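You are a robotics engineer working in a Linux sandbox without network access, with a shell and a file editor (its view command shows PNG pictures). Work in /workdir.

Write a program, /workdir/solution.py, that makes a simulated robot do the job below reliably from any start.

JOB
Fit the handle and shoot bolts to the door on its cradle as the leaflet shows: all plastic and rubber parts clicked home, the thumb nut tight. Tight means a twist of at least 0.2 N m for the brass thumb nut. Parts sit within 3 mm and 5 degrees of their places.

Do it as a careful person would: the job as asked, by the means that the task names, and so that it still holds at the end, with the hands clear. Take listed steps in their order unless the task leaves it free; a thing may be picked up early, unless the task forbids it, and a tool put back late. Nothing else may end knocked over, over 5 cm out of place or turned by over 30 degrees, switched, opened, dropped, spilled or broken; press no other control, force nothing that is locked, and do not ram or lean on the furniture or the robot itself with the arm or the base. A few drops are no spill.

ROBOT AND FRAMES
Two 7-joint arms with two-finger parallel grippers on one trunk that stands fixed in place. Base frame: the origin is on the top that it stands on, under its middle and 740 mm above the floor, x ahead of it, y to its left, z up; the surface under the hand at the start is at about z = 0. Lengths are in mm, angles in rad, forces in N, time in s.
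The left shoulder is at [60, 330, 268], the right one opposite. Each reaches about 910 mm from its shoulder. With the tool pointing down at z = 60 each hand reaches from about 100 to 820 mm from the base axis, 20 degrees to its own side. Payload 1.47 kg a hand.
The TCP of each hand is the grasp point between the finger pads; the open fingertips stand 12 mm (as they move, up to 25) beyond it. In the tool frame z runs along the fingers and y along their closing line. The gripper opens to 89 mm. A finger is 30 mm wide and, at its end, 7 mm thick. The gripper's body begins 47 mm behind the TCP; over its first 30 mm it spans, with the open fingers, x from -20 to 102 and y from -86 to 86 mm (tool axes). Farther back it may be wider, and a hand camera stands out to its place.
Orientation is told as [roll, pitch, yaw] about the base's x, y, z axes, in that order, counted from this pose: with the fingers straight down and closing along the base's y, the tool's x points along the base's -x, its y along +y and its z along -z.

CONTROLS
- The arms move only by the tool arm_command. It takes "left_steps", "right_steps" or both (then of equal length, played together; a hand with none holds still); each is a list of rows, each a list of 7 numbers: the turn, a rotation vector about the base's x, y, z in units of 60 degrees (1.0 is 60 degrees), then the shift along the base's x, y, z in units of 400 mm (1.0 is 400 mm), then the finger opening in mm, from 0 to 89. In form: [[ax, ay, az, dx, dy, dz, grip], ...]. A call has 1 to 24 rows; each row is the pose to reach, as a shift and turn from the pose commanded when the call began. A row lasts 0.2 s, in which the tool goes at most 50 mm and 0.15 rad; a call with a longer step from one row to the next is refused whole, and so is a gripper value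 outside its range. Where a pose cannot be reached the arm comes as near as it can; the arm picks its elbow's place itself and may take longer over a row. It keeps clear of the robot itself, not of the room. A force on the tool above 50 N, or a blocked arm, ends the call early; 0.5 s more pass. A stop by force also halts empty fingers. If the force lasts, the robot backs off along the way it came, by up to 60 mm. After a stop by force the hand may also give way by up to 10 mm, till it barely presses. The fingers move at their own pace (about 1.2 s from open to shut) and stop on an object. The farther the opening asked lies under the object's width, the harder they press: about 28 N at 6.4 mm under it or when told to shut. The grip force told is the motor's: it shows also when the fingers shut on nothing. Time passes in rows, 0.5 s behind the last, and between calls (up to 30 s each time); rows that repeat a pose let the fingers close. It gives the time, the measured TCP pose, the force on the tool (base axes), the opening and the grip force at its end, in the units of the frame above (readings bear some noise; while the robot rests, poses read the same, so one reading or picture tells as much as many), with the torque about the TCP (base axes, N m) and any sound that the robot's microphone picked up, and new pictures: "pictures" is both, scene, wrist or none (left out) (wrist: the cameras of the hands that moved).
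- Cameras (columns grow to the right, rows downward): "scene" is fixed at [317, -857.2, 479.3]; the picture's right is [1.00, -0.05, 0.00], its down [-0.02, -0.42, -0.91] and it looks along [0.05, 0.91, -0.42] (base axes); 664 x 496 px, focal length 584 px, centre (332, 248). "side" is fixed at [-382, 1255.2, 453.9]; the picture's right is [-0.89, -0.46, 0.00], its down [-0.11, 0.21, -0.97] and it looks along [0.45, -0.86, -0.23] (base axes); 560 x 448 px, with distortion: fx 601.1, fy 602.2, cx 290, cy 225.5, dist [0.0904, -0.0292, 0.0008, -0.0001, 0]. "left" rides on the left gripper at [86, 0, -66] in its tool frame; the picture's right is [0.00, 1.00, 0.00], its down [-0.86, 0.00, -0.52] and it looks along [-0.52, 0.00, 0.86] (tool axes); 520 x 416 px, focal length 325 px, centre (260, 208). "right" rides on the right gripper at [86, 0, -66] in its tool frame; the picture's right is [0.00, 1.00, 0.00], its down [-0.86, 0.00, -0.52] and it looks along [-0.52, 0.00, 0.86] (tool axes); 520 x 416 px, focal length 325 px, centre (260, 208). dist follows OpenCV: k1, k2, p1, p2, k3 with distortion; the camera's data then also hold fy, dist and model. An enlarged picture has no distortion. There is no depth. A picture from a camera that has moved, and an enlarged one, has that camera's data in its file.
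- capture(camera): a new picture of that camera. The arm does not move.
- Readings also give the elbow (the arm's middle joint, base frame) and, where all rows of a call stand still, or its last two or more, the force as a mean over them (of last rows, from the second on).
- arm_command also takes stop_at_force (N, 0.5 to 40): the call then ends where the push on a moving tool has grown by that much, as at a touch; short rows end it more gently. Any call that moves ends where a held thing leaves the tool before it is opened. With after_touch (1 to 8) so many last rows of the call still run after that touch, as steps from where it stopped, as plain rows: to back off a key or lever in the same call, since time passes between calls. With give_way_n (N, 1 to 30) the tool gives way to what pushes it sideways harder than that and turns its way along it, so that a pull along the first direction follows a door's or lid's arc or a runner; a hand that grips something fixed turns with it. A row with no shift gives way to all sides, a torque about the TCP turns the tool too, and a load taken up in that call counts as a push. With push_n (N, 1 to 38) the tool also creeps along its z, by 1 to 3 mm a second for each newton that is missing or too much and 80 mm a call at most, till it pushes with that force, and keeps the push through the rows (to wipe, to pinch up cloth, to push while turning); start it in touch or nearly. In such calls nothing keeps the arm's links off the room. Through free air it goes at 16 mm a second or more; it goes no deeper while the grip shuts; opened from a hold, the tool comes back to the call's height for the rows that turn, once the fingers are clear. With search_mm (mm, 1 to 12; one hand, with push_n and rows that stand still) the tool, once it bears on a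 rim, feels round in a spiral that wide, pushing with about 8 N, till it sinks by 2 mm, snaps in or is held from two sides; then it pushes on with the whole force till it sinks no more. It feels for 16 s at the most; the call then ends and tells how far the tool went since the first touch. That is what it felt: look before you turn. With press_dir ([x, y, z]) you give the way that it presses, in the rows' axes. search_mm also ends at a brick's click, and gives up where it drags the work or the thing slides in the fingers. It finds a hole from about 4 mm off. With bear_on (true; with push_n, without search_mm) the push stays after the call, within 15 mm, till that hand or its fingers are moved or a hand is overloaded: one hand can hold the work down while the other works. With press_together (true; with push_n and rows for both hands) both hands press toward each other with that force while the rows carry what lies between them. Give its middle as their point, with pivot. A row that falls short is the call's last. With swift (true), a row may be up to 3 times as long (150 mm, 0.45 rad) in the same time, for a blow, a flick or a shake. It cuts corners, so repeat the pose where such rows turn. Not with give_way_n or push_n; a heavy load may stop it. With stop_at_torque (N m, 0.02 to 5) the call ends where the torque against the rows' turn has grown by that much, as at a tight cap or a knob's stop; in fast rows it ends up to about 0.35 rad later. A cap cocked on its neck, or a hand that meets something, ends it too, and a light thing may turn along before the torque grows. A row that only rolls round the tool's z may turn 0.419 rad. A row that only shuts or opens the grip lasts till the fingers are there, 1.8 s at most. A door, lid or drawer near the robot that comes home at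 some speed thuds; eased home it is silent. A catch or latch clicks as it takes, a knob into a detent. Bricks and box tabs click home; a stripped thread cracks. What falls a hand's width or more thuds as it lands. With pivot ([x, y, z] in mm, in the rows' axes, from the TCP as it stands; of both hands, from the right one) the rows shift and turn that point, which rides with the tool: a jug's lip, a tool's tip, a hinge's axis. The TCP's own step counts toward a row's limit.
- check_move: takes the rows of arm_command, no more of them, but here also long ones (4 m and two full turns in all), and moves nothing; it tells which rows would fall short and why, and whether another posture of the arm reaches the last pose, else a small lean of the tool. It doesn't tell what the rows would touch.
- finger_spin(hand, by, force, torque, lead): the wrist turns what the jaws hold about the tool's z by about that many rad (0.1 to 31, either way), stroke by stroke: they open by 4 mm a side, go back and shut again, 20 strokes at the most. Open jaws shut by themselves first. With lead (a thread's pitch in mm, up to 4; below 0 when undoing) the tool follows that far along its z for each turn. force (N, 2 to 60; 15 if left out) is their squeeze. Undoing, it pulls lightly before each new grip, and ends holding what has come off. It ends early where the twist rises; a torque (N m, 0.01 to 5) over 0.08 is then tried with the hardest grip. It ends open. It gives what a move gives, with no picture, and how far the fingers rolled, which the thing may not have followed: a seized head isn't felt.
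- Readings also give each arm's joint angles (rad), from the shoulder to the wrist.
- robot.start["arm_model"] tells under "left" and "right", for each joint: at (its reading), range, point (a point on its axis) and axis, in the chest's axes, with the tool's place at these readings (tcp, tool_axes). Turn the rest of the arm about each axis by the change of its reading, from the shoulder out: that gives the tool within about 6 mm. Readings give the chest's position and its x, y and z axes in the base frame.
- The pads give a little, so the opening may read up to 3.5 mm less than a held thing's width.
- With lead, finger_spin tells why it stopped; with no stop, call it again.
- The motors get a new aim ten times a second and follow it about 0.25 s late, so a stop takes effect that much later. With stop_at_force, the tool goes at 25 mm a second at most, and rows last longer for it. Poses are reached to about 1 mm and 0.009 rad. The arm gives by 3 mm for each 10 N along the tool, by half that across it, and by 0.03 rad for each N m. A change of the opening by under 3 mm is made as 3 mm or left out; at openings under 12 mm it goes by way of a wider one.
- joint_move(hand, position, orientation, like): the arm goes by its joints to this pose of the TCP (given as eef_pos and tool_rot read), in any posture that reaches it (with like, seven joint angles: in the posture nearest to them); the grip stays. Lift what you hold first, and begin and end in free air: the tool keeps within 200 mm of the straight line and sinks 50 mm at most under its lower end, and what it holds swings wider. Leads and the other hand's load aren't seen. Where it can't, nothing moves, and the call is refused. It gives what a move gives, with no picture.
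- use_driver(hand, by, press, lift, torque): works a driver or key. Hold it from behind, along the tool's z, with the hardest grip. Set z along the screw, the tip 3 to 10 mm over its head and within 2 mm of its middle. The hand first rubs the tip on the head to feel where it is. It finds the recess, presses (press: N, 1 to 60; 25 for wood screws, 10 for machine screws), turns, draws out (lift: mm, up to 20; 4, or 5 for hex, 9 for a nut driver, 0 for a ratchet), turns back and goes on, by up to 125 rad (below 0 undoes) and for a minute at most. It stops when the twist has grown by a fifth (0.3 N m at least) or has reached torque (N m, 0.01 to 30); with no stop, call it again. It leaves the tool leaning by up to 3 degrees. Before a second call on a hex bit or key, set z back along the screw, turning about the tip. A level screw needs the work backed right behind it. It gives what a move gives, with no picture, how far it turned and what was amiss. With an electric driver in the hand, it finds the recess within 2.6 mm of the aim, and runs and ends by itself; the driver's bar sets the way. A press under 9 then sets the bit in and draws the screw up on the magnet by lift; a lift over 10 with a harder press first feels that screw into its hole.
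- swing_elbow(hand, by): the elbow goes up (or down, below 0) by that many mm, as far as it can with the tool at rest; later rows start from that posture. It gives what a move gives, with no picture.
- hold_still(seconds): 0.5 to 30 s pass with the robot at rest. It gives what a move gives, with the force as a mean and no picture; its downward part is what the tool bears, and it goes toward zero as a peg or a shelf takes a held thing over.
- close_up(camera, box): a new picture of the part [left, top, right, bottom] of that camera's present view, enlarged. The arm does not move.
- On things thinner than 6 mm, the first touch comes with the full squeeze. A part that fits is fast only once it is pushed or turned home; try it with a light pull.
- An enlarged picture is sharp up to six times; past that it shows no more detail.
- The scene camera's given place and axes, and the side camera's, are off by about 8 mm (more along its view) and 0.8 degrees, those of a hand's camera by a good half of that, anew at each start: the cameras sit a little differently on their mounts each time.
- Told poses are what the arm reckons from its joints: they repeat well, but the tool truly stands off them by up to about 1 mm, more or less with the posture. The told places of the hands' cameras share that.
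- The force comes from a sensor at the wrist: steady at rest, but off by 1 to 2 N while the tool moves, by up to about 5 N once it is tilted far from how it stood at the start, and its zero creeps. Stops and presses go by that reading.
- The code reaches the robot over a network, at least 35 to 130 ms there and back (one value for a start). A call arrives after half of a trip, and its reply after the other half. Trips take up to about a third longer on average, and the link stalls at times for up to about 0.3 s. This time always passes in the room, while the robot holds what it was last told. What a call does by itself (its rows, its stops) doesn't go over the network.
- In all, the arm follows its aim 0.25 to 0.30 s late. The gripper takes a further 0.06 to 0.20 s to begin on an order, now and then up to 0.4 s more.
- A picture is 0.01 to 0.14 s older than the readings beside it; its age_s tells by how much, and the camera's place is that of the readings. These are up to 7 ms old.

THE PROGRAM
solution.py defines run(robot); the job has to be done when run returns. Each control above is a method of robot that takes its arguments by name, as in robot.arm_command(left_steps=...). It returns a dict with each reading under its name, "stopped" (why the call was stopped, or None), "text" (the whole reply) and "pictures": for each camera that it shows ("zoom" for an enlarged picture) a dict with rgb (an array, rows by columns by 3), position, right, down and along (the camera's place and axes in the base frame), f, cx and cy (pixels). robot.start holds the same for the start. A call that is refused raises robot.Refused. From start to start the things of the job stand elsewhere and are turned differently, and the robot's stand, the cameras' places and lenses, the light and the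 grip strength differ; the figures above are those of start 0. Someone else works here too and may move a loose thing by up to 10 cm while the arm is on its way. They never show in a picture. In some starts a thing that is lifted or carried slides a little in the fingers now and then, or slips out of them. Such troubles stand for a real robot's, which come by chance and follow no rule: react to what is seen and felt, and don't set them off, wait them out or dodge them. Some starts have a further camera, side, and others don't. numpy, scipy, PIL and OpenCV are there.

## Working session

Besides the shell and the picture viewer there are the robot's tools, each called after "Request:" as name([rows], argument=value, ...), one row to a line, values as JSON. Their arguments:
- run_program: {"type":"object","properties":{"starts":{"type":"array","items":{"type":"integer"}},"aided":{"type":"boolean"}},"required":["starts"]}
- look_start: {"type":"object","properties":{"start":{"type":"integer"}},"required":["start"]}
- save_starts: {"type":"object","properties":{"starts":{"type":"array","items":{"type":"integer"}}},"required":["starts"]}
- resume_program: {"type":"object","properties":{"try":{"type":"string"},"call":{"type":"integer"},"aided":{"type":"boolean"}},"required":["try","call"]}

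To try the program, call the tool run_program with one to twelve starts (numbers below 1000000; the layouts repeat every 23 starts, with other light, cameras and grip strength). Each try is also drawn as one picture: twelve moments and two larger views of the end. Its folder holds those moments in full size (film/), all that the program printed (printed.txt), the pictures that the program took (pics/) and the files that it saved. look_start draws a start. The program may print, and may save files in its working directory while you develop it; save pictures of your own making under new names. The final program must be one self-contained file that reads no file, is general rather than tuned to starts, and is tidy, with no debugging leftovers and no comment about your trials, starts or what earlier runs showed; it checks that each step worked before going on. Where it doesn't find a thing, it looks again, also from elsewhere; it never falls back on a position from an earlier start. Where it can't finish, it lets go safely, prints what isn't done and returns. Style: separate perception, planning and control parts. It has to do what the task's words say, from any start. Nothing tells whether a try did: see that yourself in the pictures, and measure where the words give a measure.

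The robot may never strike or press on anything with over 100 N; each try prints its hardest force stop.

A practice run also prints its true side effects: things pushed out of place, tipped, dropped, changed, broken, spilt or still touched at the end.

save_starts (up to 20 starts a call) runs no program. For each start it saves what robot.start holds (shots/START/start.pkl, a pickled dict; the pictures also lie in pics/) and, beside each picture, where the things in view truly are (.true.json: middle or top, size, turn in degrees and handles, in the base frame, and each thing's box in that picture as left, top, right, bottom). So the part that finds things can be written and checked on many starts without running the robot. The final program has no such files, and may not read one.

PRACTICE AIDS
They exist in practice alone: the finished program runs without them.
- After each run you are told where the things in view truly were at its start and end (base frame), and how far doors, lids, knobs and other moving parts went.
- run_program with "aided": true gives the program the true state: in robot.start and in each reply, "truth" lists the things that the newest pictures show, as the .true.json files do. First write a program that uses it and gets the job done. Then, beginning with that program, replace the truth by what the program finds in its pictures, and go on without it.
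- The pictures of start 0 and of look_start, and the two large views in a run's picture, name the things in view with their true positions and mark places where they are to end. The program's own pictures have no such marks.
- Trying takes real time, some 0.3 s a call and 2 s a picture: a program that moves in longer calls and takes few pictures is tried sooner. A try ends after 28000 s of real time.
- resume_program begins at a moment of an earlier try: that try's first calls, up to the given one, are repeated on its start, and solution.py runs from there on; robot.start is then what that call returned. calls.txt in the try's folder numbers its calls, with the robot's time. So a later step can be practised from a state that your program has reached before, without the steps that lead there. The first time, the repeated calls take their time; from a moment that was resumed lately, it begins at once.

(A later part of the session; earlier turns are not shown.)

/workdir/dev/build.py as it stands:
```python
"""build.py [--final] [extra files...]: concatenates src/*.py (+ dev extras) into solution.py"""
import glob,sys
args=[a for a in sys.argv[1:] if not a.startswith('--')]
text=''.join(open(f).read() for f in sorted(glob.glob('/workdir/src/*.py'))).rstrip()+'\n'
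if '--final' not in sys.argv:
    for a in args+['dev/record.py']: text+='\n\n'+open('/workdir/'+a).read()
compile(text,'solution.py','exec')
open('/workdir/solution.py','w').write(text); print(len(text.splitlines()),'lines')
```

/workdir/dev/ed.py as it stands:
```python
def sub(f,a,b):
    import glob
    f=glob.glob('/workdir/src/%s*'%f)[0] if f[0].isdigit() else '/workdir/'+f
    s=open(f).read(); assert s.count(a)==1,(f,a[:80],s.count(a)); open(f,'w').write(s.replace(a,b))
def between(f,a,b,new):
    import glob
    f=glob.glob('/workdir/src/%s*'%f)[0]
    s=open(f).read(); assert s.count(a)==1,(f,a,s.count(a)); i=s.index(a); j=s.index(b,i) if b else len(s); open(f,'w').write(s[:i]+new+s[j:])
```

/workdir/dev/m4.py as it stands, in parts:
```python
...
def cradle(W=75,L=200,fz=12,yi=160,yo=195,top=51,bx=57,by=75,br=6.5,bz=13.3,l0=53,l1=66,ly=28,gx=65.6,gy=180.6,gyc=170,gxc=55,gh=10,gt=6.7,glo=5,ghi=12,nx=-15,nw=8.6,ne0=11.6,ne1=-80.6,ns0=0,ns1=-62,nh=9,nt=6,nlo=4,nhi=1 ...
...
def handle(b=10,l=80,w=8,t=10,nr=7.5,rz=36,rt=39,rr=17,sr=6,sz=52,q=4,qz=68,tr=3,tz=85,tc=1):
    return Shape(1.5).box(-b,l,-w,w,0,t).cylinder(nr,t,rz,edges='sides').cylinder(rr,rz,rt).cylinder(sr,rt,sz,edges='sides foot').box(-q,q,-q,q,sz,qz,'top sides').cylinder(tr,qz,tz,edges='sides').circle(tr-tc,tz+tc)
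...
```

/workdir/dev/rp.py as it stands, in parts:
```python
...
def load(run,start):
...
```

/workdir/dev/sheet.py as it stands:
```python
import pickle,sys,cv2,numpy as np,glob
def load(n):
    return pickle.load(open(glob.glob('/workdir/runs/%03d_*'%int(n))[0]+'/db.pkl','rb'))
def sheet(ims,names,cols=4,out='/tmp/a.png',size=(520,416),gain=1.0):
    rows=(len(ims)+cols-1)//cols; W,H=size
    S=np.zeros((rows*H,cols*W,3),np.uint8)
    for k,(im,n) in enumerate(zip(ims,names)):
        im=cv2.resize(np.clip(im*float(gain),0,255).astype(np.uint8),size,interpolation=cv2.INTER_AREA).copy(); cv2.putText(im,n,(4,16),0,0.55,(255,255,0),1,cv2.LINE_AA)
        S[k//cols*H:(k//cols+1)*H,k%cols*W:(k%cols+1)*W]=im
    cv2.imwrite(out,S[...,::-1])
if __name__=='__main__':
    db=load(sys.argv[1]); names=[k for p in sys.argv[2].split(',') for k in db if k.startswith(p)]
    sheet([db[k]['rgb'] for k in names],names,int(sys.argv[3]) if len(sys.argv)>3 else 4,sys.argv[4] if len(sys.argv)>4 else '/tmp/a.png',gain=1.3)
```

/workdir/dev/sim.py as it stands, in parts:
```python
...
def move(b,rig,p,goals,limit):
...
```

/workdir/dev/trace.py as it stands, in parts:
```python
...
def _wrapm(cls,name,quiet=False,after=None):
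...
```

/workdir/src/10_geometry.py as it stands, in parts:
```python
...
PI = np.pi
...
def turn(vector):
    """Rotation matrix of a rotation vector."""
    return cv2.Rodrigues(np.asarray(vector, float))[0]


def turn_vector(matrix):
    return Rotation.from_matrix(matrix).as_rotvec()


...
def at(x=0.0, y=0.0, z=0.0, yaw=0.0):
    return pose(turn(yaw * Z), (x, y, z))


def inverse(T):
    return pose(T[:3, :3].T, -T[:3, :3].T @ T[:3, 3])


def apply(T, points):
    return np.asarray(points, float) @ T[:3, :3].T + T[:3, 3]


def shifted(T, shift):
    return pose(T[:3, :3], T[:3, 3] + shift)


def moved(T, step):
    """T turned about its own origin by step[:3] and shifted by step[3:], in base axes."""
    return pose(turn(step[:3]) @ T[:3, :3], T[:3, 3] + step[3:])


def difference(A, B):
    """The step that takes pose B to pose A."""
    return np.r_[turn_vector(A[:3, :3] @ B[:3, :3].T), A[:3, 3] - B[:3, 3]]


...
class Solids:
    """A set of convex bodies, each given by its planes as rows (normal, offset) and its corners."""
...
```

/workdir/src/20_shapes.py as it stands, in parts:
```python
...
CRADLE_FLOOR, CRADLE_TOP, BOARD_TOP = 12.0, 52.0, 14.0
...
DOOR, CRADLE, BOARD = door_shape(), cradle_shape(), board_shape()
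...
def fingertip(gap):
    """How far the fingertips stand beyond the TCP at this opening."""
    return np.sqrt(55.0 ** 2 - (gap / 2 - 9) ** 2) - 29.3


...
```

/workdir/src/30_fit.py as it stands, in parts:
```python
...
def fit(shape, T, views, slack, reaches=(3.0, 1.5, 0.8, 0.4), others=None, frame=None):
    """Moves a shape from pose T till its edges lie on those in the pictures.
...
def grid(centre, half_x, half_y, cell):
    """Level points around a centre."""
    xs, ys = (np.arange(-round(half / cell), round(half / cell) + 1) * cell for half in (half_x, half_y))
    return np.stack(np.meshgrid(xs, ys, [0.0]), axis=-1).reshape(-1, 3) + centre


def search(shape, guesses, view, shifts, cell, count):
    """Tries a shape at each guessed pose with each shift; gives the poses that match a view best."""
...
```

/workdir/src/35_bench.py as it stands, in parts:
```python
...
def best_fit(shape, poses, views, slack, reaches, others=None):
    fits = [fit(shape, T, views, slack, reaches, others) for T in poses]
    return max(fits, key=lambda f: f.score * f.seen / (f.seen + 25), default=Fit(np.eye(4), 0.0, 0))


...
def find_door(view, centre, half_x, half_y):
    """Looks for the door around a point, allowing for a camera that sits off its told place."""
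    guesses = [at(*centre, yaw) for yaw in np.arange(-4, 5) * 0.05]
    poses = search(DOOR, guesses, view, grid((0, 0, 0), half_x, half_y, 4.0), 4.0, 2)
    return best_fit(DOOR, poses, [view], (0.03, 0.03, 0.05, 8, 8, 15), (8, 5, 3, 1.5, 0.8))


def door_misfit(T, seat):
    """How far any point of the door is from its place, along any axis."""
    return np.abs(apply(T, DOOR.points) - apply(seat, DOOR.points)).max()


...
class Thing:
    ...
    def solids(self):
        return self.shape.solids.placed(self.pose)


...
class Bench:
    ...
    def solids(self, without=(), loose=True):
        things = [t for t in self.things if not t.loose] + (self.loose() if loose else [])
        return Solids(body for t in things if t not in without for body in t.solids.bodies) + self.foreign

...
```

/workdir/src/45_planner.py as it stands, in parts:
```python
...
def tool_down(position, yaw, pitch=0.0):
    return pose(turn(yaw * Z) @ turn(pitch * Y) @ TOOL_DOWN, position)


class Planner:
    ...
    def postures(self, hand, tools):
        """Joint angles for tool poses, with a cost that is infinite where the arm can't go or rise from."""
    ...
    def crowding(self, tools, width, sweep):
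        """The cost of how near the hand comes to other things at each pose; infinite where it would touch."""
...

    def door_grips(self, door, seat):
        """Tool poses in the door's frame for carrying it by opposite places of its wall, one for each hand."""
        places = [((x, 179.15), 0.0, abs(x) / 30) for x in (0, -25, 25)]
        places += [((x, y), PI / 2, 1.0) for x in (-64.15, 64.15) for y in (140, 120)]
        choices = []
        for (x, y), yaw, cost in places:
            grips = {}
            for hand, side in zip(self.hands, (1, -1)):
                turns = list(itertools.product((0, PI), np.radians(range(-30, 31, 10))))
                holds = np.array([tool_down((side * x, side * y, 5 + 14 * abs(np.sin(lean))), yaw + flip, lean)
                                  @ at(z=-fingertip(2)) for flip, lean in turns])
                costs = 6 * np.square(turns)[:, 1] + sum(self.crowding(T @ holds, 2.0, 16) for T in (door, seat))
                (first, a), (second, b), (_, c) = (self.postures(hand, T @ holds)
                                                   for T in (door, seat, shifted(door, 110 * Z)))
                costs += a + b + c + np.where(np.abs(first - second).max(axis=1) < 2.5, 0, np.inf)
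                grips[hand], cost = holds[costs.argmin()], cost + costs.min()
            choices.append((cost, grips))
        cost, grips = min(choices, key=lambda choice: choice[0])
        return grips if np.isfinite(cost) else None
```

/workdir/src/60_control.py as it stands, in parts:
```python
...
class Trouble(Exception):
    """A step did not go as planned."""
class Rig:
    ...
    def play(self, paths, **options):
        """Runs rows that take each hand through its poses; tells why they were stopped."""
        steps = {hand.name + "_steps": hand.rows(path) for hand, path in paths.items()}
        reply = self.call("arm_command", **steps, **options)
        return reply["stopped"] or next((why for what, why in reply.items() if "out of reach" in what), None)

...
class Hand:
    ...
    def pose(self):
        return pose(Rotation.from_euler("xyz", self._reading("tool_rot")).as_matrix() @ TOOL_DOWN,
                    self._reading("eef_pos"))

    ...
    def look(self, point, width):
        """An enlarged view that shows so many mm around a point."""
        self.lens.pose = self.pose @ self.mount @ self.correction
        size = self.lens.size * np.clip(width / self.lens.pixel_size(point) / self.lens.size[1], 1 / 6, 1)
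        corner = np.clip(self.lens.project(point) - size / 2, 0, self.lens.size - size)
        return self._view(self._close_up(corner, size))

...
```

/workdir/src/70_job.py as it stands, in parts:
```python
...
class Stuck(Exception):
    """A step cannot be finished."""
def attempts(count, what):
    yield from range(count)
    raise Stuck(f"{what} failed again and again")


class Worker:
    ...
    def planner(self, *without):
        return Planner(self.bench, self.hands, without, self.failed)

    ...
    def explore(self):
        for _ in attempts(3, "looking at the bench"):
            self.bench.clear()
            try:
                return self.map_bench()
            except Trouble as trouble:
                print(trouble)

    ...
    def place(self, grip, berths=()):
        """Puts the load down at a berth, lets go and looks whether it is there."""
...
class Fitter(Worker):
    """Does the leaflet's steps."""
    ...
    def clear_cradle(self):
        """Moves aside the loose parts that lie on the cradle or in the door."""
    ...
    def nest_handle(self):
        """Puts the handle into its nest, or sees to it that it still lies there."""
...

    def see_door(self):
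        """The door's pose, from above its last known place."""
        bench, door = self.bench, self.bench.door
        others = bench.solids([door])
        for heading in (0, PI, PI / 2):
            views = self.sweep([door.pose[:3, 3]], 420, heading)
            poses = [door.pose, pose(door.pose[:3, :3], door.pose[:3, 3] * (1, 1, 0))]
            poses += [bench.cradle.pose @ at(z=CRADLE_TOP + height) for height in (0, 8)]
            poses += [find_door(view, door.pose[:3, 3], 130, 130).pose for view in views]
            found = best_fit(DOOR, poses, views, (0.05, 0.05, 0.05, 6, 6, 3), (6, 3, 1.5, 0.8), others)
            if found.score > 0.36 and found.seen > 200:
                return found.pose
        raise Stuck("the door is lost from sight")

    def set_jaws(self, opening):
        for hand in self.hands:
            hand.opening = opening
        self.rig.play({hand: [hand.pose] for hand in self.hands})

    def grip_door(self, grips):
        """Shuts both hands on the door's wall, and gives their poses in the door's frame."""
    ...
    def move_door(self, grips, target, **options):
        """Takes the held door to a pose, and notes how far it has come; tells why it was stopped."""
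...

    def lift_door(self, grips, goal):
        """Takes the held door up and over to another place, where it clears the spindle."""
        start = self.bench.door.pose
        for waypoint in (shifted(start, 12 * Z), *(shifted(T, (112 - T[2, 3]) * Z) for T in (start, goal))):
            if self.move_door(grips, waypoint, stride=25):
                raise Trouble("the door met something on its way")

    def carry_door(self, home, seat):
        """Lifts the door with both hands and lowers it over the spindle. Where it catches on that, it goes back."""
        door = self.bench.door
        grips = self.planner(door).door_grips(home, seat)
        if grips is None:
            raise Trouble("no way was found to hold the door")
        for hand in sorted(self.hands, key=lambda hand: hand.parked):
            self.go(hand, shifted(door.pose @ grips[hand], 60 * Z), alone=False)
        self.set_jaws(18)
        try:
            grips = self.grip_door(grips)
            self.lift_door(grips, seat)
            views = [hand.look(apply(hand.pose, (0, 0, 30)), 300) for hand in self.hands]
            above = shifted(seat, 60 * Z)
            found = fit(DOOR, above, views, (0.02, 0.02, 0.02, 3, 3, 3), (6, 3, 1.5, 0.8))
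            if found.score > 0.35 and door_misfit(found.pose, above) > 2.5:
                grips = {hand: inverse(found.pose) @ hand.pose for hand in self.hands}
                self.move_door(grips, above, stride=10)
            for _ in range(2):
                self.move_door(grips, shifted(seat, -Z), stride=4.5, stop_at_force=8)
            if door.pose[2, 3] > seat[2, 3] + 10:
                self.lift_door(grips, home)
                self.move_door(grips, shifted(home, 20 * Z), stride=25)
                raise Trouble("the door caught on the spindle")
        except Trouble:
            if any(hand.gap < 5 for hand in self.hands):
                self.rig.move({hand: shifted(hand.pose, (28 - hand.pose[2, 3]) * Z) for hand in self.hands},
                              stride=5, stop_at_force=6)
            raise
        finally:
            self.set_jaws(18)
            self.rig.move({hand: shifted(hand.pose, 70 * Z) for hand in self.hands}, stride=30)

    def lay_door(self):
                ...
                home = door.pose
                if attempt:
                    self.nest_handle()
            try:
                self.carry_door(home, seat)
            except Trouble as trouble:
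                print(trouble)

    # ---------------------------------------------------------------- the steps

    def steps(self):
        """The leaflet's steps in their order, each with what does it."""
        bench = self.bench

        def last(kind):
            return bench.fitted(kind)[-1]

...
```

```bash
cd /workdir && sed -n 1,75p src/20_shapes.py; sed -n 80,120p dev/lib.py; cat dev/rp.py dev/record.py; sed -n 1,140p src/10_geometry.py | grep -n "^def \|^class \|    def "
```

```text
# ======================================================================================
# Shapes of the things
# ======================================================================================
# The cradle, the door and the kit board have x across the bench and z = 0 at their feet.
# A part has z = 0 at the face on which it is seated, with z up as it is fitted.

SPINDLE_X = -15.0
CRADLE_FLOOR, CRADLE_TOP, BOARD_TOP = 12.0, 52.0, 14.0
BOSS_TOP = 18.2
GUIDE_BOSSES = [(SPINDLE_X - 20 * side, side * y) for side in (1, -1) for y in (70, 140)]
BUFFER_BOSSES = [(46, -150), (46, 150)]
GUIDE_STANDS = [(-30, 54), (-90, 54), (-90, 0), (-90, -54)]
BUFFER_STANDS = [(-30, 0), (-30, -54)]
WASHER_PEG = (90, 54)


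def cradle_shape():
    def tab(thickness, low, high):
        wedge = Shape(3.0).prism([(0, 0), (thickness, 0), (thickness, high), (0, low)], -9, 9)
        return Shape().join(wedge, pose(np.c_[X, Z, -Y]))

    corner, nest = tab(6.7, 5, 10), tab(5.7, 5.7, 10)
    s = Shape(5.0).box(-74.8, 74.8, -199.7, 199.7, 0, CRADLE_FLOOR, "top")
    for k in (-1, 1):
        s.box(-74.8, 74.8, 160 * k, 194.8 * k, CRADLE_FLOOR, CRADLE_TOP)
        for j in (-1, 1):
            s.cylinder(6.6, CRADLE_FLOOR, 13.2, 57 * j, 75 * k, "top", 8)
            s.cylinder(5.5, 13.2, 17.5, 57 * j, 75 * k, "", 6)
            s.join(corner, at(65.6 * j, 169.7 * k, CRADLE_TOP, (j - 1) * PI / 2))
            s.join(corner, at(56 * j, 180.6 * k, CRADLE_TOP, k * PI / 2))
        for y in (0, -62):
            s.join(nest, at(SPINDLE_X + 9.4 * k, y, CRADLE_FLOOR, (k - 1) * PI / 2))
    s.join(nest, at(SPINDLE_X, 12.3, CRADLE_FLOOR, PI / 2))
    s.join(nest, at(SPINDLE_X, -80.3, CRADLE_FLOOR, -PI / 2))
    s.spacing = 2.0
    return s.outline(rectangle(52.6, 65.8, -28, 28), CRADLE_FLOOR + 0.1)


def door_shape():
    s = Shape(6.0).box(-65, 65, -180, 180, 0, 2, "foot")
    for k in (-1, 1):
        notch = SPINDLE_X - 20 * k
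        s.box(65 * k, 63.3 * k, -180, 180, 0, 26, "").line((65 * k, -180, 26), (65 * k, 180, 26))
        for x0, x1, top in ((-65, notch - 7, 26), (notch - 7, notch + 7, BOSS_TOP), (notch + 7, 65, 26)):
            s.box(x0, x1, 180 * k, 178.3 * k, 0, top, "").line((x0, 180 * k, top), (x1, 180 * k, top))
        for j in (-1, 1):
            s.line((notch + 7 * j, 179.3 * k, BOSS_TOP), (notch + 7 * j, 179.3 * k, 26))
            s.line((65 * j, 180 * k, 0), (65 * j, 180 * k, 26))
        s.box(65, 73, 78 * k, 122 * k, 0, 10, "")
    s.spacing = 3.0
    for x, y in GUIDE_BOSSES:
        s.box(x - 21, x + 21, y - 8, y + 8, 2, BOSS_TOP, "top sides")
        s.circle(2.55, BOSS_TOP, x - 13, y).circle(2.55, BOSS_TOP, x + 13, y)
    for x, y in BUFFER_BOSSES:
        s.box(x - 9, x + 9, y - 9, y + 9, 2, 12, "top sides").circle(3.5, 12, x, y)
    for y in (-100, -35, 35, 100):
        s.circle(2, 2.2, 47, y)
    s.box(SPINDLE_X - 20, SPINDLE_X + 20, -20, 20, 2, 6, "top")
    s.spacing = 1.5
    return s.circle(9, 6, SPINDLE_X, 0)


def board_shape():
    s = Shape(6.0).box(-120, 120, -80, 80, 0, BOARD_TOP, "top")
    s.spacing = 1.2
    for x, y in GUIDE_STANDS:
        s.circle(2.8, BOARD_TOP, x - 13, y).circle(2.8, BOARD_TOP, x + 13, y)
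    for x, y in BUFFER_STANDS:
        s.circle(3.7, BOARD_TOP, x, y)
    s.circle(9.2, BOARD_TOP, 30, 54)
    return s.cylinder(6, BOARD_TOP, 21, *WASHER_PEG, "", 8).cylinder(2.6, 21, 31, *WASHER_PEG, "", 8)


def rack_shape():
    s = Shape(4.0).box(-105, 105, -44.2, 44.2, 0, 7, "top")
    class End(BaseException): pass
    def __init__(s,log): s.log=log; s.start=unpack(log[0][2]); s.n=0
    def __getattr__(s,name):
        def call(**kw):
            s.n+=1
            if s.n>=len(s.log): raise s.End('end of log')
            n,k,r=s.log[s.n]
            if n!=name: raise s.End('call %d: %s but log has %s'%(s.n,name,n))
            if isinstance(r,str): raise s.Refused(r)
            return unpack(r)
        return call
def survey(run,start):
    log=readlog(run,start); rp=Replay(log); rig=Rig(rp); out=[]
    while rp.n+1<len(log):
        n,kw,r=log[rp.n+1]
        if n=='close_up':
            h=rig.hands[kw['camera']=='right']; v=h.overview(); v.hand=h; out.append(v)
        else:
            try: rig.call(n)
            except rp.Refused: pass
    return rig,out
"""replay of a run with its own solution.py; load(run,start) -> (namespace, go)"""
import glob,io,contextlib,sys
import lib
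def load(run,start):
    d=glob.glob('/workdir/runs/%03d_start%s'%(run,start))[0]
    text=open(d+'/solution.py').read(); text=text[:text.index('\nVERBOSE=True')]
    ns={'__name__':'replayed'}; exec(compile(text,'old','exec'),ns)
    rp=lib.Replay(lib.readlog(run,start)); ns['RP']=rp
    def go():
        try: ns['run'](rp)
        except rp.End as e: print('END',e)
    return ns,go
import pickle as _pk, time as _tm, traceback as _tb
def _j(v): return ','.join(map(str,v))
class _Rec:
    def __init__(s,r):
        s.r=r; s.Refused=r.Refused; s.start=dict(r.start); s.n=0; s.f=open('log.pkl','wb'); s.t0=_tm.time(); s.now=s.start.get('time',0)
        s.put(('start',None,s.start))
    def put(s,e):
        n,kw,r=e
        if isinstance(r,dict):
            r=dict(r); r['pictures']={k:dict(p,rgb=cv2.imencode('.png',p['rgb'],[cv2.IMWRITE_PNG_COMPRESSION,1])[1]) for k,p in (r.get('pictures') or {}).items()}
        _pk.dump((n,kw,r),s.f); s.f.flush()
    def __getattr__(s,name):
        def call(**kw):
            s.n+=1
            try: r=getattr(s.r,name)(**kw)
            except s.r.Refused as ex:
                s.put((name,kw,str(ex))); print('#%d'%s.n,name,'REFUSED',ex); raise
            s.put((name,kw,dict(r))); s.now=r.get('time',s.now)
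            if VERBOSE and name not in('close_up','capture','check_move'):
                hs=[h for h in('left','right') if kw.get('hand')==h or h+'_steps' in kw]
                extra={k:v for k,v in r.items() if not k.startswith(('left_','right_','chest')) and 'allow a turn' not in k and not k.startswith('stopped') and k not in('text','pictures','time','stopped','truth')}
                print('#%d t%.1f'%(s.n,r['time']),name[:5],{k:v for k,v in kw.items() if not k.endswith('_steps') and k not in('like','position','orientation','hand')} or '',*['%s %s %s F%s g%.1f/%.0f'%(h[0],_j(r[h+'_eef_pos']),_j(r[h+'_tool_rot']),_j(r[h+'_force']),r[h+'_finger_gap'],r[h+'_gripper_force']) for h in hs],(r['stopped'] or '').replace('stopped in row','STOP').replace('the force on the tool changed by as much as was asked','F').split('; the commanded')[0][:150],extra or '')
            return r
        return call
VERBOSE=globals().get('VERBOSE',True)
_run=run
def run(robot):
    global REC
    np.set_printoptions(precision=2,suppress=True,linewidth=200)
    REC=r=_Rec(robot)
    import contextlib
    with open('out.txt','w',buffering=1) as f, contextlib.redirect_stdout(f):
        try: _run(r); err=''
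        except Exception: err=_tb.format_exc(); print(err)
    print(err[-900:])
    print('END calls',r.n,'sim',r.now,'real %.0f'%(_tm.time()-r.t0),'cpu %.0f'%_tm.process_time())
24:def unit(v):
29:def turn(vector):
34:def turn_vector(matrix):
38:def pose(rotation=None, position=None):
47:def at(x=0.0, y=0.0, z=0.0, yaw=0.0):
51:def inverse(T):
55:def apply(T, points):
59:def shifted(T, shift):
63:def moved(T, step):
68:def difference(A, B):
73:def distance(A, B):
77:def angle(a, b):
81:def align(a, b):
89:def yaw_of(T):
93:def wrap(a, period=2 * PI):
97:def body_top(planes, x, y, swell=0.0):
106:class Solids:
109:    def __init__(self, bodies=()):
115:    def __add__(self, other):
118:    def placed(self, T):
122:    def gaps(self, points):
127:    def near(self, centre, radius):
132:    def clearance(self, points):
135:    def level_under(self, points):
```

```bash
cd /workdir && cat > dev/e42.py <<'EOF'
from ed import *
sub('35','''def door_misfit(T, seat):''','''def find_fallen_door(views, centre, others):
    """Looks around a point for the door, lying at any slant on the bench or the cradle."""
    guesses, corners = [], DOOR.solids.corners
    for yaw, roll, pitch in itertools.product(np.arange(-4, 5) * 0.06, np.arange(-4, 5) * 0.25, np.arange(-2, 3) * 0.1):
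        R = turn(yaw * Z) @ turn(pitch * X) @ turn(roll * Y)
        guesses += [pose(R, (*centre[:2], foot - (corners @ R[2]).min())) for foot in (0, 20, 40, 60)]
    poses = [T for view in views[-2:] for T in search(DOOR, guesses, view, grid((0, 0, 0), 96, 72, 6.0), 6.0, 6)]
    return best_fit(DOOR, poses, views, (0.2, 0.2, 0.1, 10, 10, 20), (12, 8, 5, 3, 1.5, 0.8), others)


def door_misfit(T, seat):''')
between('70','    def see_door(self):','    def set_jaws(','''    def see_door(self):
        """The door's pose, from above its last known place."""
        bench, door = self.bench, self.bench.door
        others, middle, views = bench.solids([door]), door.pose[:3, 3], []
        for heading in (0, PI, PI / 2, -PI / 2):
            views += self.sweep([middle], 420, heading)
            poses = [door.pose, shifted(door.pose, -middle[2] * Z)]
            poses += [bench.cradle.pose @ at(z=CRADLE_TOP + height) for height in (0, 8)]
            poses += [find_door(view, middle * (1, 1, 0), 130, 130).pose for view in views[-1:]]
            found = best_fit(DOOR, poses, views[-1:], (0.05, 0.05, 0.05, 6, 6, 3), (6, 3, 1.5, 0.8), others)
            if found.score < 0.36 and len(views) > 1:
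                found = find_fallen_door(views, middle, others)
            if found.score > (0.36 if len(views) < 3 else 0.28) and found.seen > 200:
                return found.pose
        raise Stuck("the door is lost from sight")

''')
between('70','    def lift_door(self, grips, goal):','    # ---------------------------------------------------------------- the steps','''    def lift_door(self, grips, goal):
        """Takes the held door up and over to another place, where it clears the spindle."""
        start = self.bench.door.pose
        first, last = (shifted(T, (112 - apply(T, DOOR.solids.corners)[:, 2].min()) * Z) for T in (start, goal))
        across = difference(last, first)
        shares = np.linspace(0, 1, int(np.linalg.norm(across[:3]) / 0.12) + 2)
        for waypoint in (shifted(start, 12 * Z), *(moved(first, share * across) for share in shares)):
            if self.move_door(grips, waypoint, stride=25):
                raise Trouble("the door slipped or met something on its way")

    def carry_door(self, goal, home):
        """Lifts the door with both hands and lowers it at a goal. Where it catches on the spindle, it goes home."""
        door = self.bench.door
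        grips = self.planner(door).door_grips([door.pose, goal, home])
        if grips is None:
            raise Trouble("no way was found to hold the door")
        for hand in sorted(self.hands, key=lambda hand: hand.parked):
            self.go(hand, shifted(door.pose @ grips[hand], 60 * Z), alone=False)
        self.set_jaws(18)
        try:
            grips = self.grip_door(grips)
            self.lift_door(grips, goal)
            views = [hand.look(apply(hand.pose, (0, 0, 30)), 300) for hand in self.hands]
            above = door.pose
            found = fit(DOOR, above, views, (0.02, 0.02, 0.02, 3, 3, 3), (6, 3, 1.5, 0.8))
            if found.score > 0.35 and door_misfit(found.pose, above) > 2.5:
                grips = {hand: inverse(found.pose) @ hand.pose for hand in self.hands}
                self.move_door(grips, shifted(goal, (above - goal)[2, 3] * Z), stride=10)
            for _ in range(2):
                self.move_door(grips, shifted(goal, -Z), stride=4.5, stop_at_force=8)
            if door.pose[2, 3] > CRADLE_TOP + 10:
                self.lift_door(grips, home)
                self.move_door(grips, shifted(home, 20 * Z), stride=25)
                raise Trouble("the door caught on the spindle")
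        except Trouble:
            holding = [hand for hand in self.hands if 0.7 < hand.gap < 12]
            if holding:
                self.rig.move({hand: shifted(hand.pose, (28 - hand.pose[2, 3]) * Z) for hand in holding},
                              stride=5, stop_at_force=6)
            raise
        finally:
            self.set_jaws(18)
            self.rig.move({hand: shifted(hand.pose, 70 * Z) for hand in self.hands}, stride=30)

    def lay_door(self):
        """Lays the door on the cradle. One that has come down elsewhere first goes back, to show the handle."""
        door, seat = self.bench.door, self.bench.cradle.pose @ at(z=CRADLE_TOP)
        home = door.pose
        self.clear_cradle()
        for attempt in attempts(9, "laying the door on the cradle"):
            door.pose = self.see_door()
            misfit, on_bench = door_misfit(door.pose, seat), apply(door.pose, DOOR.solids.corners)[:, 2].max() < 32
            if misfit < 3.5:
                door.pose = seat
                return
            if on_bench:
                home = door.pose
                if attempt:
                    self.nest_handle()
            try:
                self.carry_door(seat if on_bench or misfit < 16 else home, home)
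            except Trouble as trouble:
                print(trouble)

''')
between('45','    def door_grips(self, door, seat):','        cost, grips = min(','''    def door_grips(self, poses):
        """Tool poses in the door's frame for carrying it by opposite places of its wall, one for each hand.

        They have to work at each of some poses of the door, the first of which is its present one.
        """
        places = [((x, 179.15), 0.0, abs(x) / 30) for x in (0, -25, 25)]
        places += [((x, y), PI / 2, 1.0) for x in (-64.15, 64.15) for y in (140, 120)]
        turns, choices = list(itertools.product((0, PI), np.radians(range(-30, 31, 10)))), []
        for (x, y), yaw, cost in places:
            grips = {}
            for hand, side in zip(self.hands, (1, -1)):
                holds = np.array([tool_down((side * x, side * y, 5 + 14 * abs(np.sin(lean))), yaw + flip, lean)
                                  @ at(z=-fingertip(2)) for flip, lean in turns])
                costs = 6 * np.square(turns)[:, 1] + sum(self.crowding(T @ holds, 2.0, 16) for T in poses)
                costs += np.where(np.abs(holds[:, :3, 1] @ poses[0][2, :3]) < 0.35, 0, np.inf)
                raised, reach = self.postures(hand, shifted(poses[0], 110 * Z) @ holds)
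                for T in poses[:2]:
                    joints, further = self.postures(hand, T @ holds)
                    reach = reach + np.where(np.abs(joints - raised).max(axis=1) < 2.5, further, np.inf)
                grips[hand], cost = holds[(costs + reach).argmin()], cost + (costs + reach).min()
            choices.append((cost, grips))
''')
EOF
cd dev && cat ed.py && PYTHONPATH=. python e42.py && cd .. && cat > /tmp/t1.py <<'EOF'
import sys; sys.path.insert(0,'/workdir/dev')
import lib,rp,time,numpy as np
ns,go=rp.load(37,33)
got=[]
sw=ns['Worker'].sweep
def sweep(self,*a,**k):
    v=sw(self,*a,**k); got.append((self,v)); return v
ns['Worker'].sweep=sweep
go()
f=got[-1][0]; views=[v[0] for _,v in got[-3:]]
import pickle
others=lib.Solids(f.bench.solids([f.bench.door]).bodies)
for vs in (views[:2],views[1:],views):
    t=time.process_time(); r=lib.find_fallen_door(vs,f.bench.door.pose[:3,3],others)
    print(r.pose[:3,3],np.degrees(lib.turn_vector(r.pose[:3,:3])),r.score,r.seen,time.process_time()-t)
EOF
cd dev && python /tmp/t1.py 2>&1 | tail -5
```

```text
def sub(f,a,b):
    import glob
    f=glob.glob('/workdir/src/%s*'%f)[0] if f[0].isdigit() else '/workdir/'+f
    s=open(f).read(); assert s.count(a)==1,(f,a[:80],s.count(a)); open(f,'w').write(s.replace(a,b))
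def between(f,a,b,new):
    import glob
    f=glob.glob('/workdir/src/%s*'%f)[0]
    s=open(f).read(); assert s.count(a)==1,(f,a,s.count(a)); i=s.index(a); j=s.index(b,i) if b else len(s); open(f,'w').write(s[:i]+new+s[j:])
the door is lost from sight
NOT DONE: lay the door on the cradle; click the bush home; put the crank on the spindle; put the shoot bolts on their pins; click the clips home; click the bolt guides home; put the washer on; tighten the thumb nut; click the buffers home
[ 332.25 -363.36   61.18] [ 0.46 -6.55  0.68] 0.5220717521890067 1302 10.329022698000003
[ 332.03 -363.6    61.09] [ 0.46 -5.93  0.6 ] 0.5246112606350535 1153 10.127048114000004
[ 331.34 -363.48   61.03] [ 0.37 -6.54  0.4 ] 0.515906830485096 1795 13.968636118000006
```

```bash
cd /workdir && cat > dev/exp_door.py <<'EOF'
MODE=[None]
_md=Fitter.move_door
def _fmd(self,grips,target,**o):
    start=self.bench.door.pose
    if MODE[0] and np.linalg.norm((target-start)[:2,3])>60:
        share,sides=MODE[0]; MODE[0]=None
        _md(self,grips,moved(start,share*difference(target,start)),**o)
        hs=[self.hands[s] for s in sides]
        for h in hs: h.opening=14
        self.rig.play({h:[h.pose] for h in hs})
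        for h in hs: h.opening=0
        self.rig.play({h:[h.pose] for h in hs})
        print('FORCED slip',share,sides); return 'left the tool'
    return _md(self,grips,target,**o)
Fitter.move_door=_fmd
_wrapm(Fitter,'see_door')
def run(robot):
    f=Fitter(robot); f.explore(); f.nest_handle(); home=f.bench.door.pose
    modes=[(0.5,[0]),(0.98,[1]),(0.3,[1]),(0.85,[0,1])] if home[1,3]>0 else [(0.7,[0]),(0.1,[1]),(0.4,[0]),(0.9,[0])]
    for mode in modes:
        MODE[0]=mode; print('######## mode',mode)
        try:
            f.lay_door(); print('RESULT ok',mode)
            if mode is not modes[-1]: f.carry_door(home,home)
        except (Stuck,Trouble) as t: print('RESULT',t); break
EOF
python dev/build.py dev/trace.py dev/exp_door.py; python dev/v.py 37 31 555 900 1 | cut -c1-200 | grep -v "^#" | head -120
```

```text
2776 lines
  > pose_in_hand Fit([279.2 -374.2 110.3 y-89.7 t179.8] s0.60 n129) f130 share (0.98) misfit 0.7
  > fit Fit([261.1 -375.2 66.0 y179.9 t0.2] s0.78 n248) f131 share (0.91) misfit 0.1
  seat shift [ 1.54 -0.02  0.  ]
  > fit Fit([276.6 -374.8 51.8 y-0.3 t0.0] s0.75 n146) f132
  seat shift [1.11 0.72 0.  ]
  > fit Fit([281.9 -374.7 73.9 y-90.7 t179.4] s0.74 n226) f133 share (0.90) misfit 2.5
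563 == inspect shoot bolt@[281.9 -374.7 73.9 y-90.7 t179.4]
  > pose_from_one Fit([281.9 -373.7 70.0 y-90.7 t0.1] s0.64 n177) f134 share (0.93) misfit 2.1
  > pose_from_two Fit([281.9 -374.0 70.4 y-90.6 t3.0] s0.73 n420) f135 f136 share (0.95 0.91) misfit 1.1
  > fit Fit([261.0 -374.6 66.0 y-180.0 t0.2] s0.62 n585) f137 f138 share (0.83 0.81) misfit 0.1
  seat shift [1.38 0.5  0.  ]
  > fit Fit([276.2 -374.5 52.0 y-0.3 t0.0] s0.65 n714) f139 f140
  seat shift [0.93 0.94 0.  ]
569 done: put the shoot bolts on their pins
569 == fit_parts clip (B[239.5 -375.1 74.0 y-0.3 t0.0] B[279.5 -375.2 74.0 y-0.3 t0.0]) 
  < journey (2.84 Grip(r [165.8 -43.6 29.3 y30.0 t169.8] w14/30 room1.7 hold[0.0, -12.3, 4.1]) Grip(r [231.7 -375.0 105.9 y-0.3 t170.0] w14/23 room4.4 hold[0.0, -12.3, 4.1] -> [239.5 -375.1 76.5 y-90.
  > fit Fit([173.2 -40.5 -0.1 y-60.0 t0.2] s0.87 n153) f141 share (1.00) misfit 1.0
581 == recover right
582 the fingers met something on their way to the clip
582 == inspect clip@[256.0 -88.0 0.0 y-104.9 t0.0]
  > pose_from_one Fit([250.2 -100.9 6.9 y90.7 t89.9] s0.16 n174) f142 share (0.03) misfit 26.4
  > pose_from_two Fit([252.5 -92.5 20.9 y-91.2 t105.8] s0.35 n269) f143 f144 share (0.03 0.05) misfit 28.5
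  scan 2.0s: guide 0.71 [520,-705,7] t90; guide 0.64 [429,-821,7] t90; guide 0.40 [154,-853,7] t90; guide 0.42 [71,-750,7] t90; clip 1.00 [173,-40,6] t0; thumb nut 0.54 [379,-707,20] t0; ?bush 0.18 [6
586   < inspect False 3.3s
586 == inspect clip@[172.6 -39.8 -0.2 y-105.0 t0.2]
  > pose_from_one Fit([173.6 -40.1 0.0 y0.0 t0.1] s0.86 n96) f145 share (1.00) misfit 1.2
  > pose_from_two Fit([173.1 -39.1 0.7 y-122.4 t6.8] s0.70 n250) f146 f147 share (1.00 0.96) misfit 1.9
  < journey (2.73 Grip(r [168.0 -38.6 29.1 y-15.0 t169.9] w14/30 room1.5 hold[-0.0, -10.4, 3.8]) Grip(r [233.6 -375.0 105.5 y-0.3 t170.0] w14/23 room4.0 hold[0.0, -10.4, 3.8] -> [239.5 -375.1 76.5 y-9
  > fit Fit([172.8 -39.9 -0.0 y-105.0 t0.2] s0.85 n153) f148 share (0.96) misfit 0.9
599 == recover right
600 the fingers met something on their way to the clip
600 == inspect clip@[286.8 -104.8 6.9 y74.6 t90.0]
  > pose_from_one Fit([277.1 -107.0 6.9 y-107.1 t89.9] s0.53 n119) f149 share (1.00) misfit 21.6
  < journey (21.39 Grip(r [285.6 -109.6 29.3 y-17.1 t170.1] w14/30 room1.7 hold[0.0, 3.0, 4.5]) Grip(r [283.0 -88.9 30.2 y-17.1 t170.1] w14/23 room2.7 hold[0.0, 3.0, 4.5] -> [274.5 -86.3 7.9 y-107.1 t
  > fit Fit([276.5 -105.8 6.9 y-103.1 t89.9] s0.27 n154) f150 share (0.61) misfit 2.1
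609 == recover right
610 the clip is not where it was seen
610 == inspect clip@[277.1 -107.0 6.9 y-107.1 t89.9]
  > pose_from_one Fit([277.7 -107.3 6.9 y-105.6 t90.0] s0.53 n116) f151 share (1.00) misfit 0.9
  > pose_from_two Fit([288.6 -109.0 15.3 y73.5 t88.5] s0.65 n339) f152 f153 share (1.00 1.00) misfit 24.6
  < journey (16.68 Grip(r [261.3 -100.9 28.6 y-16.5 t136.5] w14/30 room0.4 hold[-0.0, -5.7, 10.7]) Grip(r [252.0 -375.1 105.3 y-0.3 t135.0] w14/19 room0.6 hold[0.0, -5.7, 10.7] -> [239.5 -375.1 76.5 y
  > fit Fit([288.7 -109.1 15.3 y-105.2 t88.6] s0.74 n107) f154 share (1.00) misfit 0.4
623 == recover right
624 the fingers met something on their way to the clip
624 == inspect clip@[173.6 -40.1 0.0 y0.0 t0.1]
  > pose_from_one Fit([173.5 -40.0 -0.0 y-0.0 t0.2] s0.84 n96) f155 share (1.00) misfit 0.2
  > pose_from_two Fit([174.2 -40.0 0.7 y-0.0 t0.4] s0.70 n249) f156 f157 share (1.00 1.00) misfit 1.0
  < journey (2.61 Grip(r [170.6 -45.0 29.1 y60.0 t169.8] w14/30 room1.5 hold[-0.0, -10.4, 3.8]) Grip(r [233.6 -375.0 105.5 y-0.3 t170.0] w14/23 room4.0 hold[0.0, -10.4, 3.8] -> [239.5 -375.1 76.5 y-90
  > fit Fit([173.9 -40.9 0.0 y-30.0 t0.2] s0.87 n153) f158 share (1.00) misfit 1.0
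635 == recover right
636 the fingers met something on their way to the clip
636 == inspect clip@[173.5 -40.0 -0.0 y-0.0 t0.2]
  > pose_from_one Fit([174.0 -40.0 0.0 y-0.0 t0.3] s0.88 n97) f159 share (1.00) misfit 0.5
  > pose_from_two Fit([173.3 -39.7 0.8 y-0.0 t0.3] s0.60 n249) f160 f161 share (1.00 0.96) misfit 1.1
  < journey (2.95 Grip(r [174.1 -45.8 29.1 y90.0 t169.9] w14/30 room1.4 hold[-0.0, -10.4, 3.8]) Grip(r [233.6 -375.0 105.5 y-0.3 t170.0] w14/23 room4.0 hold[0.0, -10.4, 3.8] -> [239.5 -375.1 76.5 y-90
640 == make_room clip@[174.0 -40.0 0.0 y-0.0 t0.3] (B[239.5 -375.1 74.0 y-0.3 t0.0] B[279.5 -375.2 74.0 y-0.3 t0.0])
640 == shove clip@[174.0 -40.0 0.0 y-0.0 t0.3]
640   < shove (right [157.1 -35.3 29.2 y90.0 t167.4] [20.0, 0.0, 0.0] False) 5.6s
658 == inspect clip@[288.6 -109.0 15.3 y73.5 t88.5]
  > pose_from_one Fit([288.9 -109.0 15.3 y73.6 t88.3] s0.77 n155) f162 share (1.00) misfit 0.4
  > pose_from_two Fit([289.1 -108.4 15.1 y73.7 t87.7] s0.59 n303) f163 f164 share (1.00 1.00) misfit 0.6
  < journey (11.79 Grip(r [265.4 -102.0 30.6 y163.6 t156.7] w14/30 room1.9 hold[0.0, 8.7, 14.2]) Grip(r [294.6 -88.0 26.0 y180.0 t115.0] w14/23 room2.0 hold[0.0, 8.7, 14.2] -> [280.0 -88.0 1.0 y90.0 t
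  > fit Fit([289.3 -108.0 15.3 y73.7 t88.3] s0.75 n153) f165 share (1.00) misfit 1.0
671 == recover right
672 the fingers met something on their way to the clip
672 == inspect clip@[288.9 -109.0 15.3 y73.6 t88.3]
  > pose_from_one Fit([288.7 -108.8 15.3 y73.4 t88.1] s0.76 n155) f166 share (1.00) misfit 0.3
  > pose_from_two Fit([288.9 -108.3 15.2 y74.0 t87.5] s0.61 n303) f167 f168 share (1.00 1.00) misfit 0.6
  < journey (12.29 Grip(l [267.8 -102.6 30.3 y163.4 t146.9] w14/30 room1.6 hold[-0.0, 6.7, 7.6]) Grip(l [294.3 -88.0 28.3 y180.0 t125.0] w14/23 room2.0 hold[0.0, 6.7, 7.6] -> [280.0 -88.0 6.0 y90.0 t0
677 == make_room clip@[288.7 -108.8 15.3 y73.4 t88.1] (B[239.5 -375.1 74.0 y-0.3 t0.0] B[279.5 -375.2 74.0 y-0.3 t0.0])
677 == shove clip@[288.7 -108.8 15.3 y73.4 t88.1]
677   < shove None 1.4s
677   < shove False 1.4s
677 no way was found to take the clip
677 == inspect clip@[197.3 -39.2 0.0 y-0.0 t0.3]
  > pose_from_one Fit([194.6 -39.8 0.0 y0.0 t0.0] s0.88 n96) f169 share (1.00) misfit 2.8
  > pose_from_two Fit([194.0 -39.5 0.3 y29.9 t0.3] s0.66 n250) f170 f171 share (1.00 1.00) misfit 0.8
  < journey (2.81 Grip(r [198.8 -44.0 29.1 y135.0 t170.0] w14/30 room1.5 hold[-0.0, -10.4, 3.8]) Grip(r [233.6 -375.0 105.5 y-0.3 t170.0] w14/23 room4.0 hold[0.0, -10.4, 3.8] -> [239.5 -375.1 76.5 y-9
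  > fit Fit([195.4 -40.4 0.0 y45.0 t0.2] s0.90 n153) f172 share (1.00) misfit 0.9
693 == recover right
694 the fingers met something on their way to the clip
694 == inspect clip@[194.6 -39.8 0.0 y0.0 t0.0]
  > pose_from_one Fit([194.5 -40.4 0.1 y0.0 t0.2] s0.88 n96) f173 share (1.00) misfit 0.5
  > pose_from_two Fit([194.8 -39.7 0.3 y104.3 t1.0] s0.71 n261) f174 f175 share (1.00 1.00) misfit 0.8
  < journey (2.70 Grip(r [196.2 -46.1 29.1 y105.0 t170.1] w14/30 room1.5 hold[-0.0, -10.4, 3.8]) Grip(r [233.6 -375.0 105.5 y-0.3 t170.0] w14/23 room4.0 hold[0.0, -10.4, 3.8] -> [239.5 -375.1 76.5 y-9
  > fit Fit([194.8 -41.1 0.1 y15.1 t0.2] s0.90 n153) f176 share (1.00) misfit 0.8
704 == recover right
705 the fingers met something on their way to the clip
705 == inspect clip@[288.7 -108.8 15.3 y73.4 t88.1]
  > pose_from_one Fit([289.2 -108.7 15.3 y73.8 t88.1] s0.71 n135) f177 share (1.00) misfit 0.5
  > pose_from_two Fit([289.6 -108.5 15.0 y75.1 t91.0] s0.66 n300) f178 f179 share (1.00 1.00) misfit 1.1
  < journey (12.31 Grip(l [265.6 -101.9 30.7 y163.8 t156.9] w14/30 room2.0 hold[-0.0, 8.7, 14.2]) Grip(l [294.6 -88.0 26.0 y180.0 t115.0] w14/23 room2.0 hold[0.0, 8.7, 14.2] -> [280.0 -88.0 1.0 y90.0 
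  > fit Fit([289.2 -109.1 15.3 y74.3 t88.3] s0.85 n153) f180 share (1.00) misfit 0.5
731 == recover left
733 the fingers met something on their way to the clip
733 == inspect clip@[289.2 -108.7 15.3 y73.8 t88.1]
  > pose_from_one Fit([288.2 -108.6 15.3 y74.2 t88.2] s0.78 n136) f181 share (1.00) misfit 1.0
  > pose_from_two Fit([287.7 -108.5 17.0 y74.2 t89.8] s0.73 n285) f182 f183 share (1.00 1.00) misfit 1.8
  < journey (13.67 Grip(l [265.0 -102.0 30.0 y-15.8 t136.8] w14/30 room1.8 hold[-0.0, -4.2, 6.4]) Grip(l [293.4 -91.6 30.6 y-15.0 t135.0] w14/23 room2.6 hold[-0.0, -4.2, 6.4] -> [280.0 -88.0 6.0 y-105
  > fit Fit([286.7 -108.4 15.3 y-105.5 t88.3] s0.80 n109) f184 share (1.00) misfit 1.6
749 == recover left
750 the fingers met something on their way to the clip
750 == inspect clip@[194.5 -40.4 0.1 y0.0 t0.2]
  > pose_from_one Fit([192.1 -39.6 0.0 y0.0 t0.2] s0.92 n125) f185 share (1.00) misfit 2.7
  > pose_from_two Fit([192.8 -39.7 2.8 y0.0 t0.2] s0.87 n273) f186 f187 share (1.00 1.00) misfit 2.9
  < journey (4.74 Grip(r [187.8 -35.4 29.1 y-45.0 t170.1] w14/30 room1.5 hold[0.0, -10.4, 3.8]) Grip(r [233.8 -373.5 105.5 y-15.3 t170.0] w14/23 room4.0 hold[-0.0, -10.4, 3.8] -> [239.5 -375.1 76.5 y-
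  > fit Fit([192.7 -40.1 0.0 y-135.0 t0.0] s0.89 n153) f188 share (0.97) misfit 0.9
  > pose_in_hand Fit([238.1 -374.6 107.4 y-105.4 t0.5] s0.77 n76) f189 share (0.71) misfit 0.4
  > fit Fit([259.6 -375.0 66.0 y-179.8 t0.2] s0.76 n258) f190 share (0.96) misfit 0.4
  seat shift [-0.04 -0.05  0.  ]
  > fit Fit([239.6 -374.5 75.8 y-105.3 t0.1] s0.83 n153) f191 share (0.87) misfit 0.6
  > fit Fit([259.8 -374.7 66.0 y180.0 t0.2] s0.81 n208) f192 share (0.80) misfit 0.1
  seat shift [0.24 0.35 0.  ]
787 == press clip@[239.6 -374.5 75.8 y-105.3 t0.1] B[239.8 -374.7 74.0 y-0.3 t0.0]
787   < touch (right [231.7 -372.5 112.0 y-15.0 t172.0]) 0.1s
801 == inspect clip@[288.2 -108.6 15.3 y74.2 t88.2]
  > pose_from_one Fit([289.2 -109.0 15.3 y73.6 t88.3] s0.75 n124) f193 share (1.00) misfit 1.1
  > pose_from_two Fit([289.5 -108.1 14.3 y74.1 t88.6] s0.57 n268) f194 f195 share (0.95 1.00) misfit 1.3
  < journey (15.44 Grip(r [276.3 -93.0 36.1 y18.2 t121.3] w14/30 room4.2 hold[-0.0, 8.7, -3.5]) Grip(r [299.9 -363.6 94.0 y29.7 t145.0] w14/23 room2.7 hold[0.0, 8.7, -3.5] -> [279.5 -375.2 76.5 y-60.3
  > fit Fit([289.0 -108.1 15.3 y-108.8 t88.4] s0.00 n0) f196 share (0.00) misfit 1.6
```

Request:
run_program(starts=[0,10])

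```text
start 0: the program ran to its end; ended at 767 s after 508 calls; force stops 0; side effects: none; picture: runs/038_start0/film.png
truly, at the start (base frame, mm): door handle middle [325.0, 511.0, 43.0], turned 21.0 degrees; loft door panel middle [448.0, 110.0, 13.0], turned -90.0 degrees; bolt crank middle [226.0, 416.0, 8.0], turned -103.0 degrees; shoot bolt middle [394.0, 435.0, 19.0], turned 0.0 degrees; shoot bolt middle [394.0, 389.0, 19.0], turned 0.0 degrees; spindle washer middle [394.0, -122.0, 23.0], turned -90.0 degrees; spindle bush middle [458.0, -162.0, 7.0], turned 166.0 degrees; push-on clip middle [297.0, -106.0, 20.0], turned 164.0 degrees; door buffer middle [116.0, 16.0, 8.0], turned 140.0 degrees; push-on clip middle [294.0, -357.0, 6.0], turned -27.0 degrees; door buffer middle [616.0, -235.0, 8.0], turned 57.0 degrees; bolt guide middle [224.0, -319.0, 7.0], turned -156.0 degrees; bolt guide middle [81.0, -98.0, 7.0], turned -98.0 degrees; bolt guide middle [424.0, -320.0, 7.0], turned -133.0 degrees; bolt guide middle [382.0, -269.0, 7.0], turned -118.0 degrees; brass thumb nut middle [457.0, -234.0, 7.0], turned 94.0 degrees
truly, at the end (base frame, mm): door handle middle [260.0, 94.0, 55.0], turned -90.0 degrees; loft door panel middle [279.0, 125.0, 65.0], turned -90.0 degrees; bolt crank middle [226.0, 416.0, 8.0], turned -103.0 degrees; shoot bolt middle [394.0, 435.0, 19.0], turned 0.0 degrees; shoot bolt middle [394.0, 389.0, 19.0], turned 0.0 degrees; spindle washer middle [394.0, -122.0, 23.0], turned -90.0 degrees; spindle bush middle [458.0, -162.0, 7.0], turned 166.0 degrees; push-on clip middle [297.0, -106.0, 20.0], turned 164.0 degrees; door buffer middle [116.0, 16.0, 8.0], turned 140.0 degrees; push-on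 clip middle [294.0, -357.0, 6.0], turned -27.0 degrees; door buffer middle [616.0, -235.0, 8.0], turned 57.0 degrees; bolt guide middle [224.0, -319.0, 7.0], turned -156.0 degrees; bolt guide middle [81.0, -98.0, 7.0], turned -98.0 degrees; bolt guide middle [424.0, -320.0, 7.0], turned -133.0 degrees; bolt guide middle [382.0, -269.0, 7.0], turned -118.0 degrees; brass thumb nut middle [457.0, -234.0, 7.0], turned 94.0 degrees

END calls 508 sim 766.9 real 735 cpu 136

start 10: the program ran to its end; ended at 614 s after 392 calls; force stops 0; side effects: none; picture: runs/038_start10/film.png
truly, at the start (base frame, mm): door handle middle [522.0, 44.0, 43.0], turned 85.0 degrees; loft door panel middle [455.0, -334.0, 13.0], turned -89.0 degrees; bolt crank middle [86.0, -60.0, 8.0], turned 0.0 degrees; shoot bolt middle [325.0, -28.0, 19.0], turned 1.0 degrees; shoot bolt middle [326.0, -74.0, 19.0], turned 1.0 degrees; spindle washer middle [410.0, -636.0, 23.0], turned -90.0 degrees; spindle bush middle [303.0, -877.0, 7.0], turned -67.0 degrees; push-on clip middle [170.0, -545.0, 6.0], turned 90.0 degrees; door buffer middle [491.0, -739.0, 8.0], turned 30.0 degrees; push-on clip middle [464.0, -558.0, 6.0], turned 161.0 degrees; door buffer middle [63.0, -727.0, 8.0], turned 142.0 degrees; bolt guide middle [589.0, -652.0, 7.0], turned -156.0 degrees; bolt guide middle [246.0, -587.0, 10.0], turned 82.0 degrees; bolt guide middle [129.0, -811.0, 7.0], turned 143.0 degrees; bolt guide middle [72.0, -490.0, 7.0], turned -134.0 degrees; brass thumb nut middle [92.0, -665.0, 7.0], turned 151.0 degrees
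truly, at the end (base frame, mm): door handle middle [258.0, -407.0, 55.0], turned -90.0 degrees; loft door panel middle [275.0, -375.0, 70.0], turned -89.0 degrees; shoot bolt middle [325.0, -28.0, 19.0], turned 1.0 degrees; shoot bolt middle [326.0, -74.0, 19.0], turned 1.0 degrees; spindle washer middle [410.0, -636.0, 23.0], turned -90.0 degrees; spindle bush middle [303.0, -877.0, 7.0], turned -67.0 degrees; door buffer middle [491.0, -739.0, 8.0], turned 30.0 degrees; push-on clip middle [464.0, -558.0, 6.0], turned 161.0 degrees; door buffer middle [63.0, -727.0, 8.0], turned 142.0 degrees; bolt guide middle [589.0, -652.0, 7.0], turned -156.0 degrees; bolt guide middle [246.0, -587.0, 10.0], turned 82.0 degrees; bolt guide middle [129.0, -811.0, 7.0], turned 143.0 degrees; bolt guide middle [72.0, -490.0, 7.0], turned -134.0 degrees; brass thumb nut middle [92.0, -665.0, 7.0], turned 151.0 degrees; board of door fittings middle [320.0, -690.0, 14.0], turned -90.0 degrees; bolt rest middle [326.0, -51.0, 9.0], turned -89.0 degrees

END calls 392 sim 613.5 real 535 cpu 107
```

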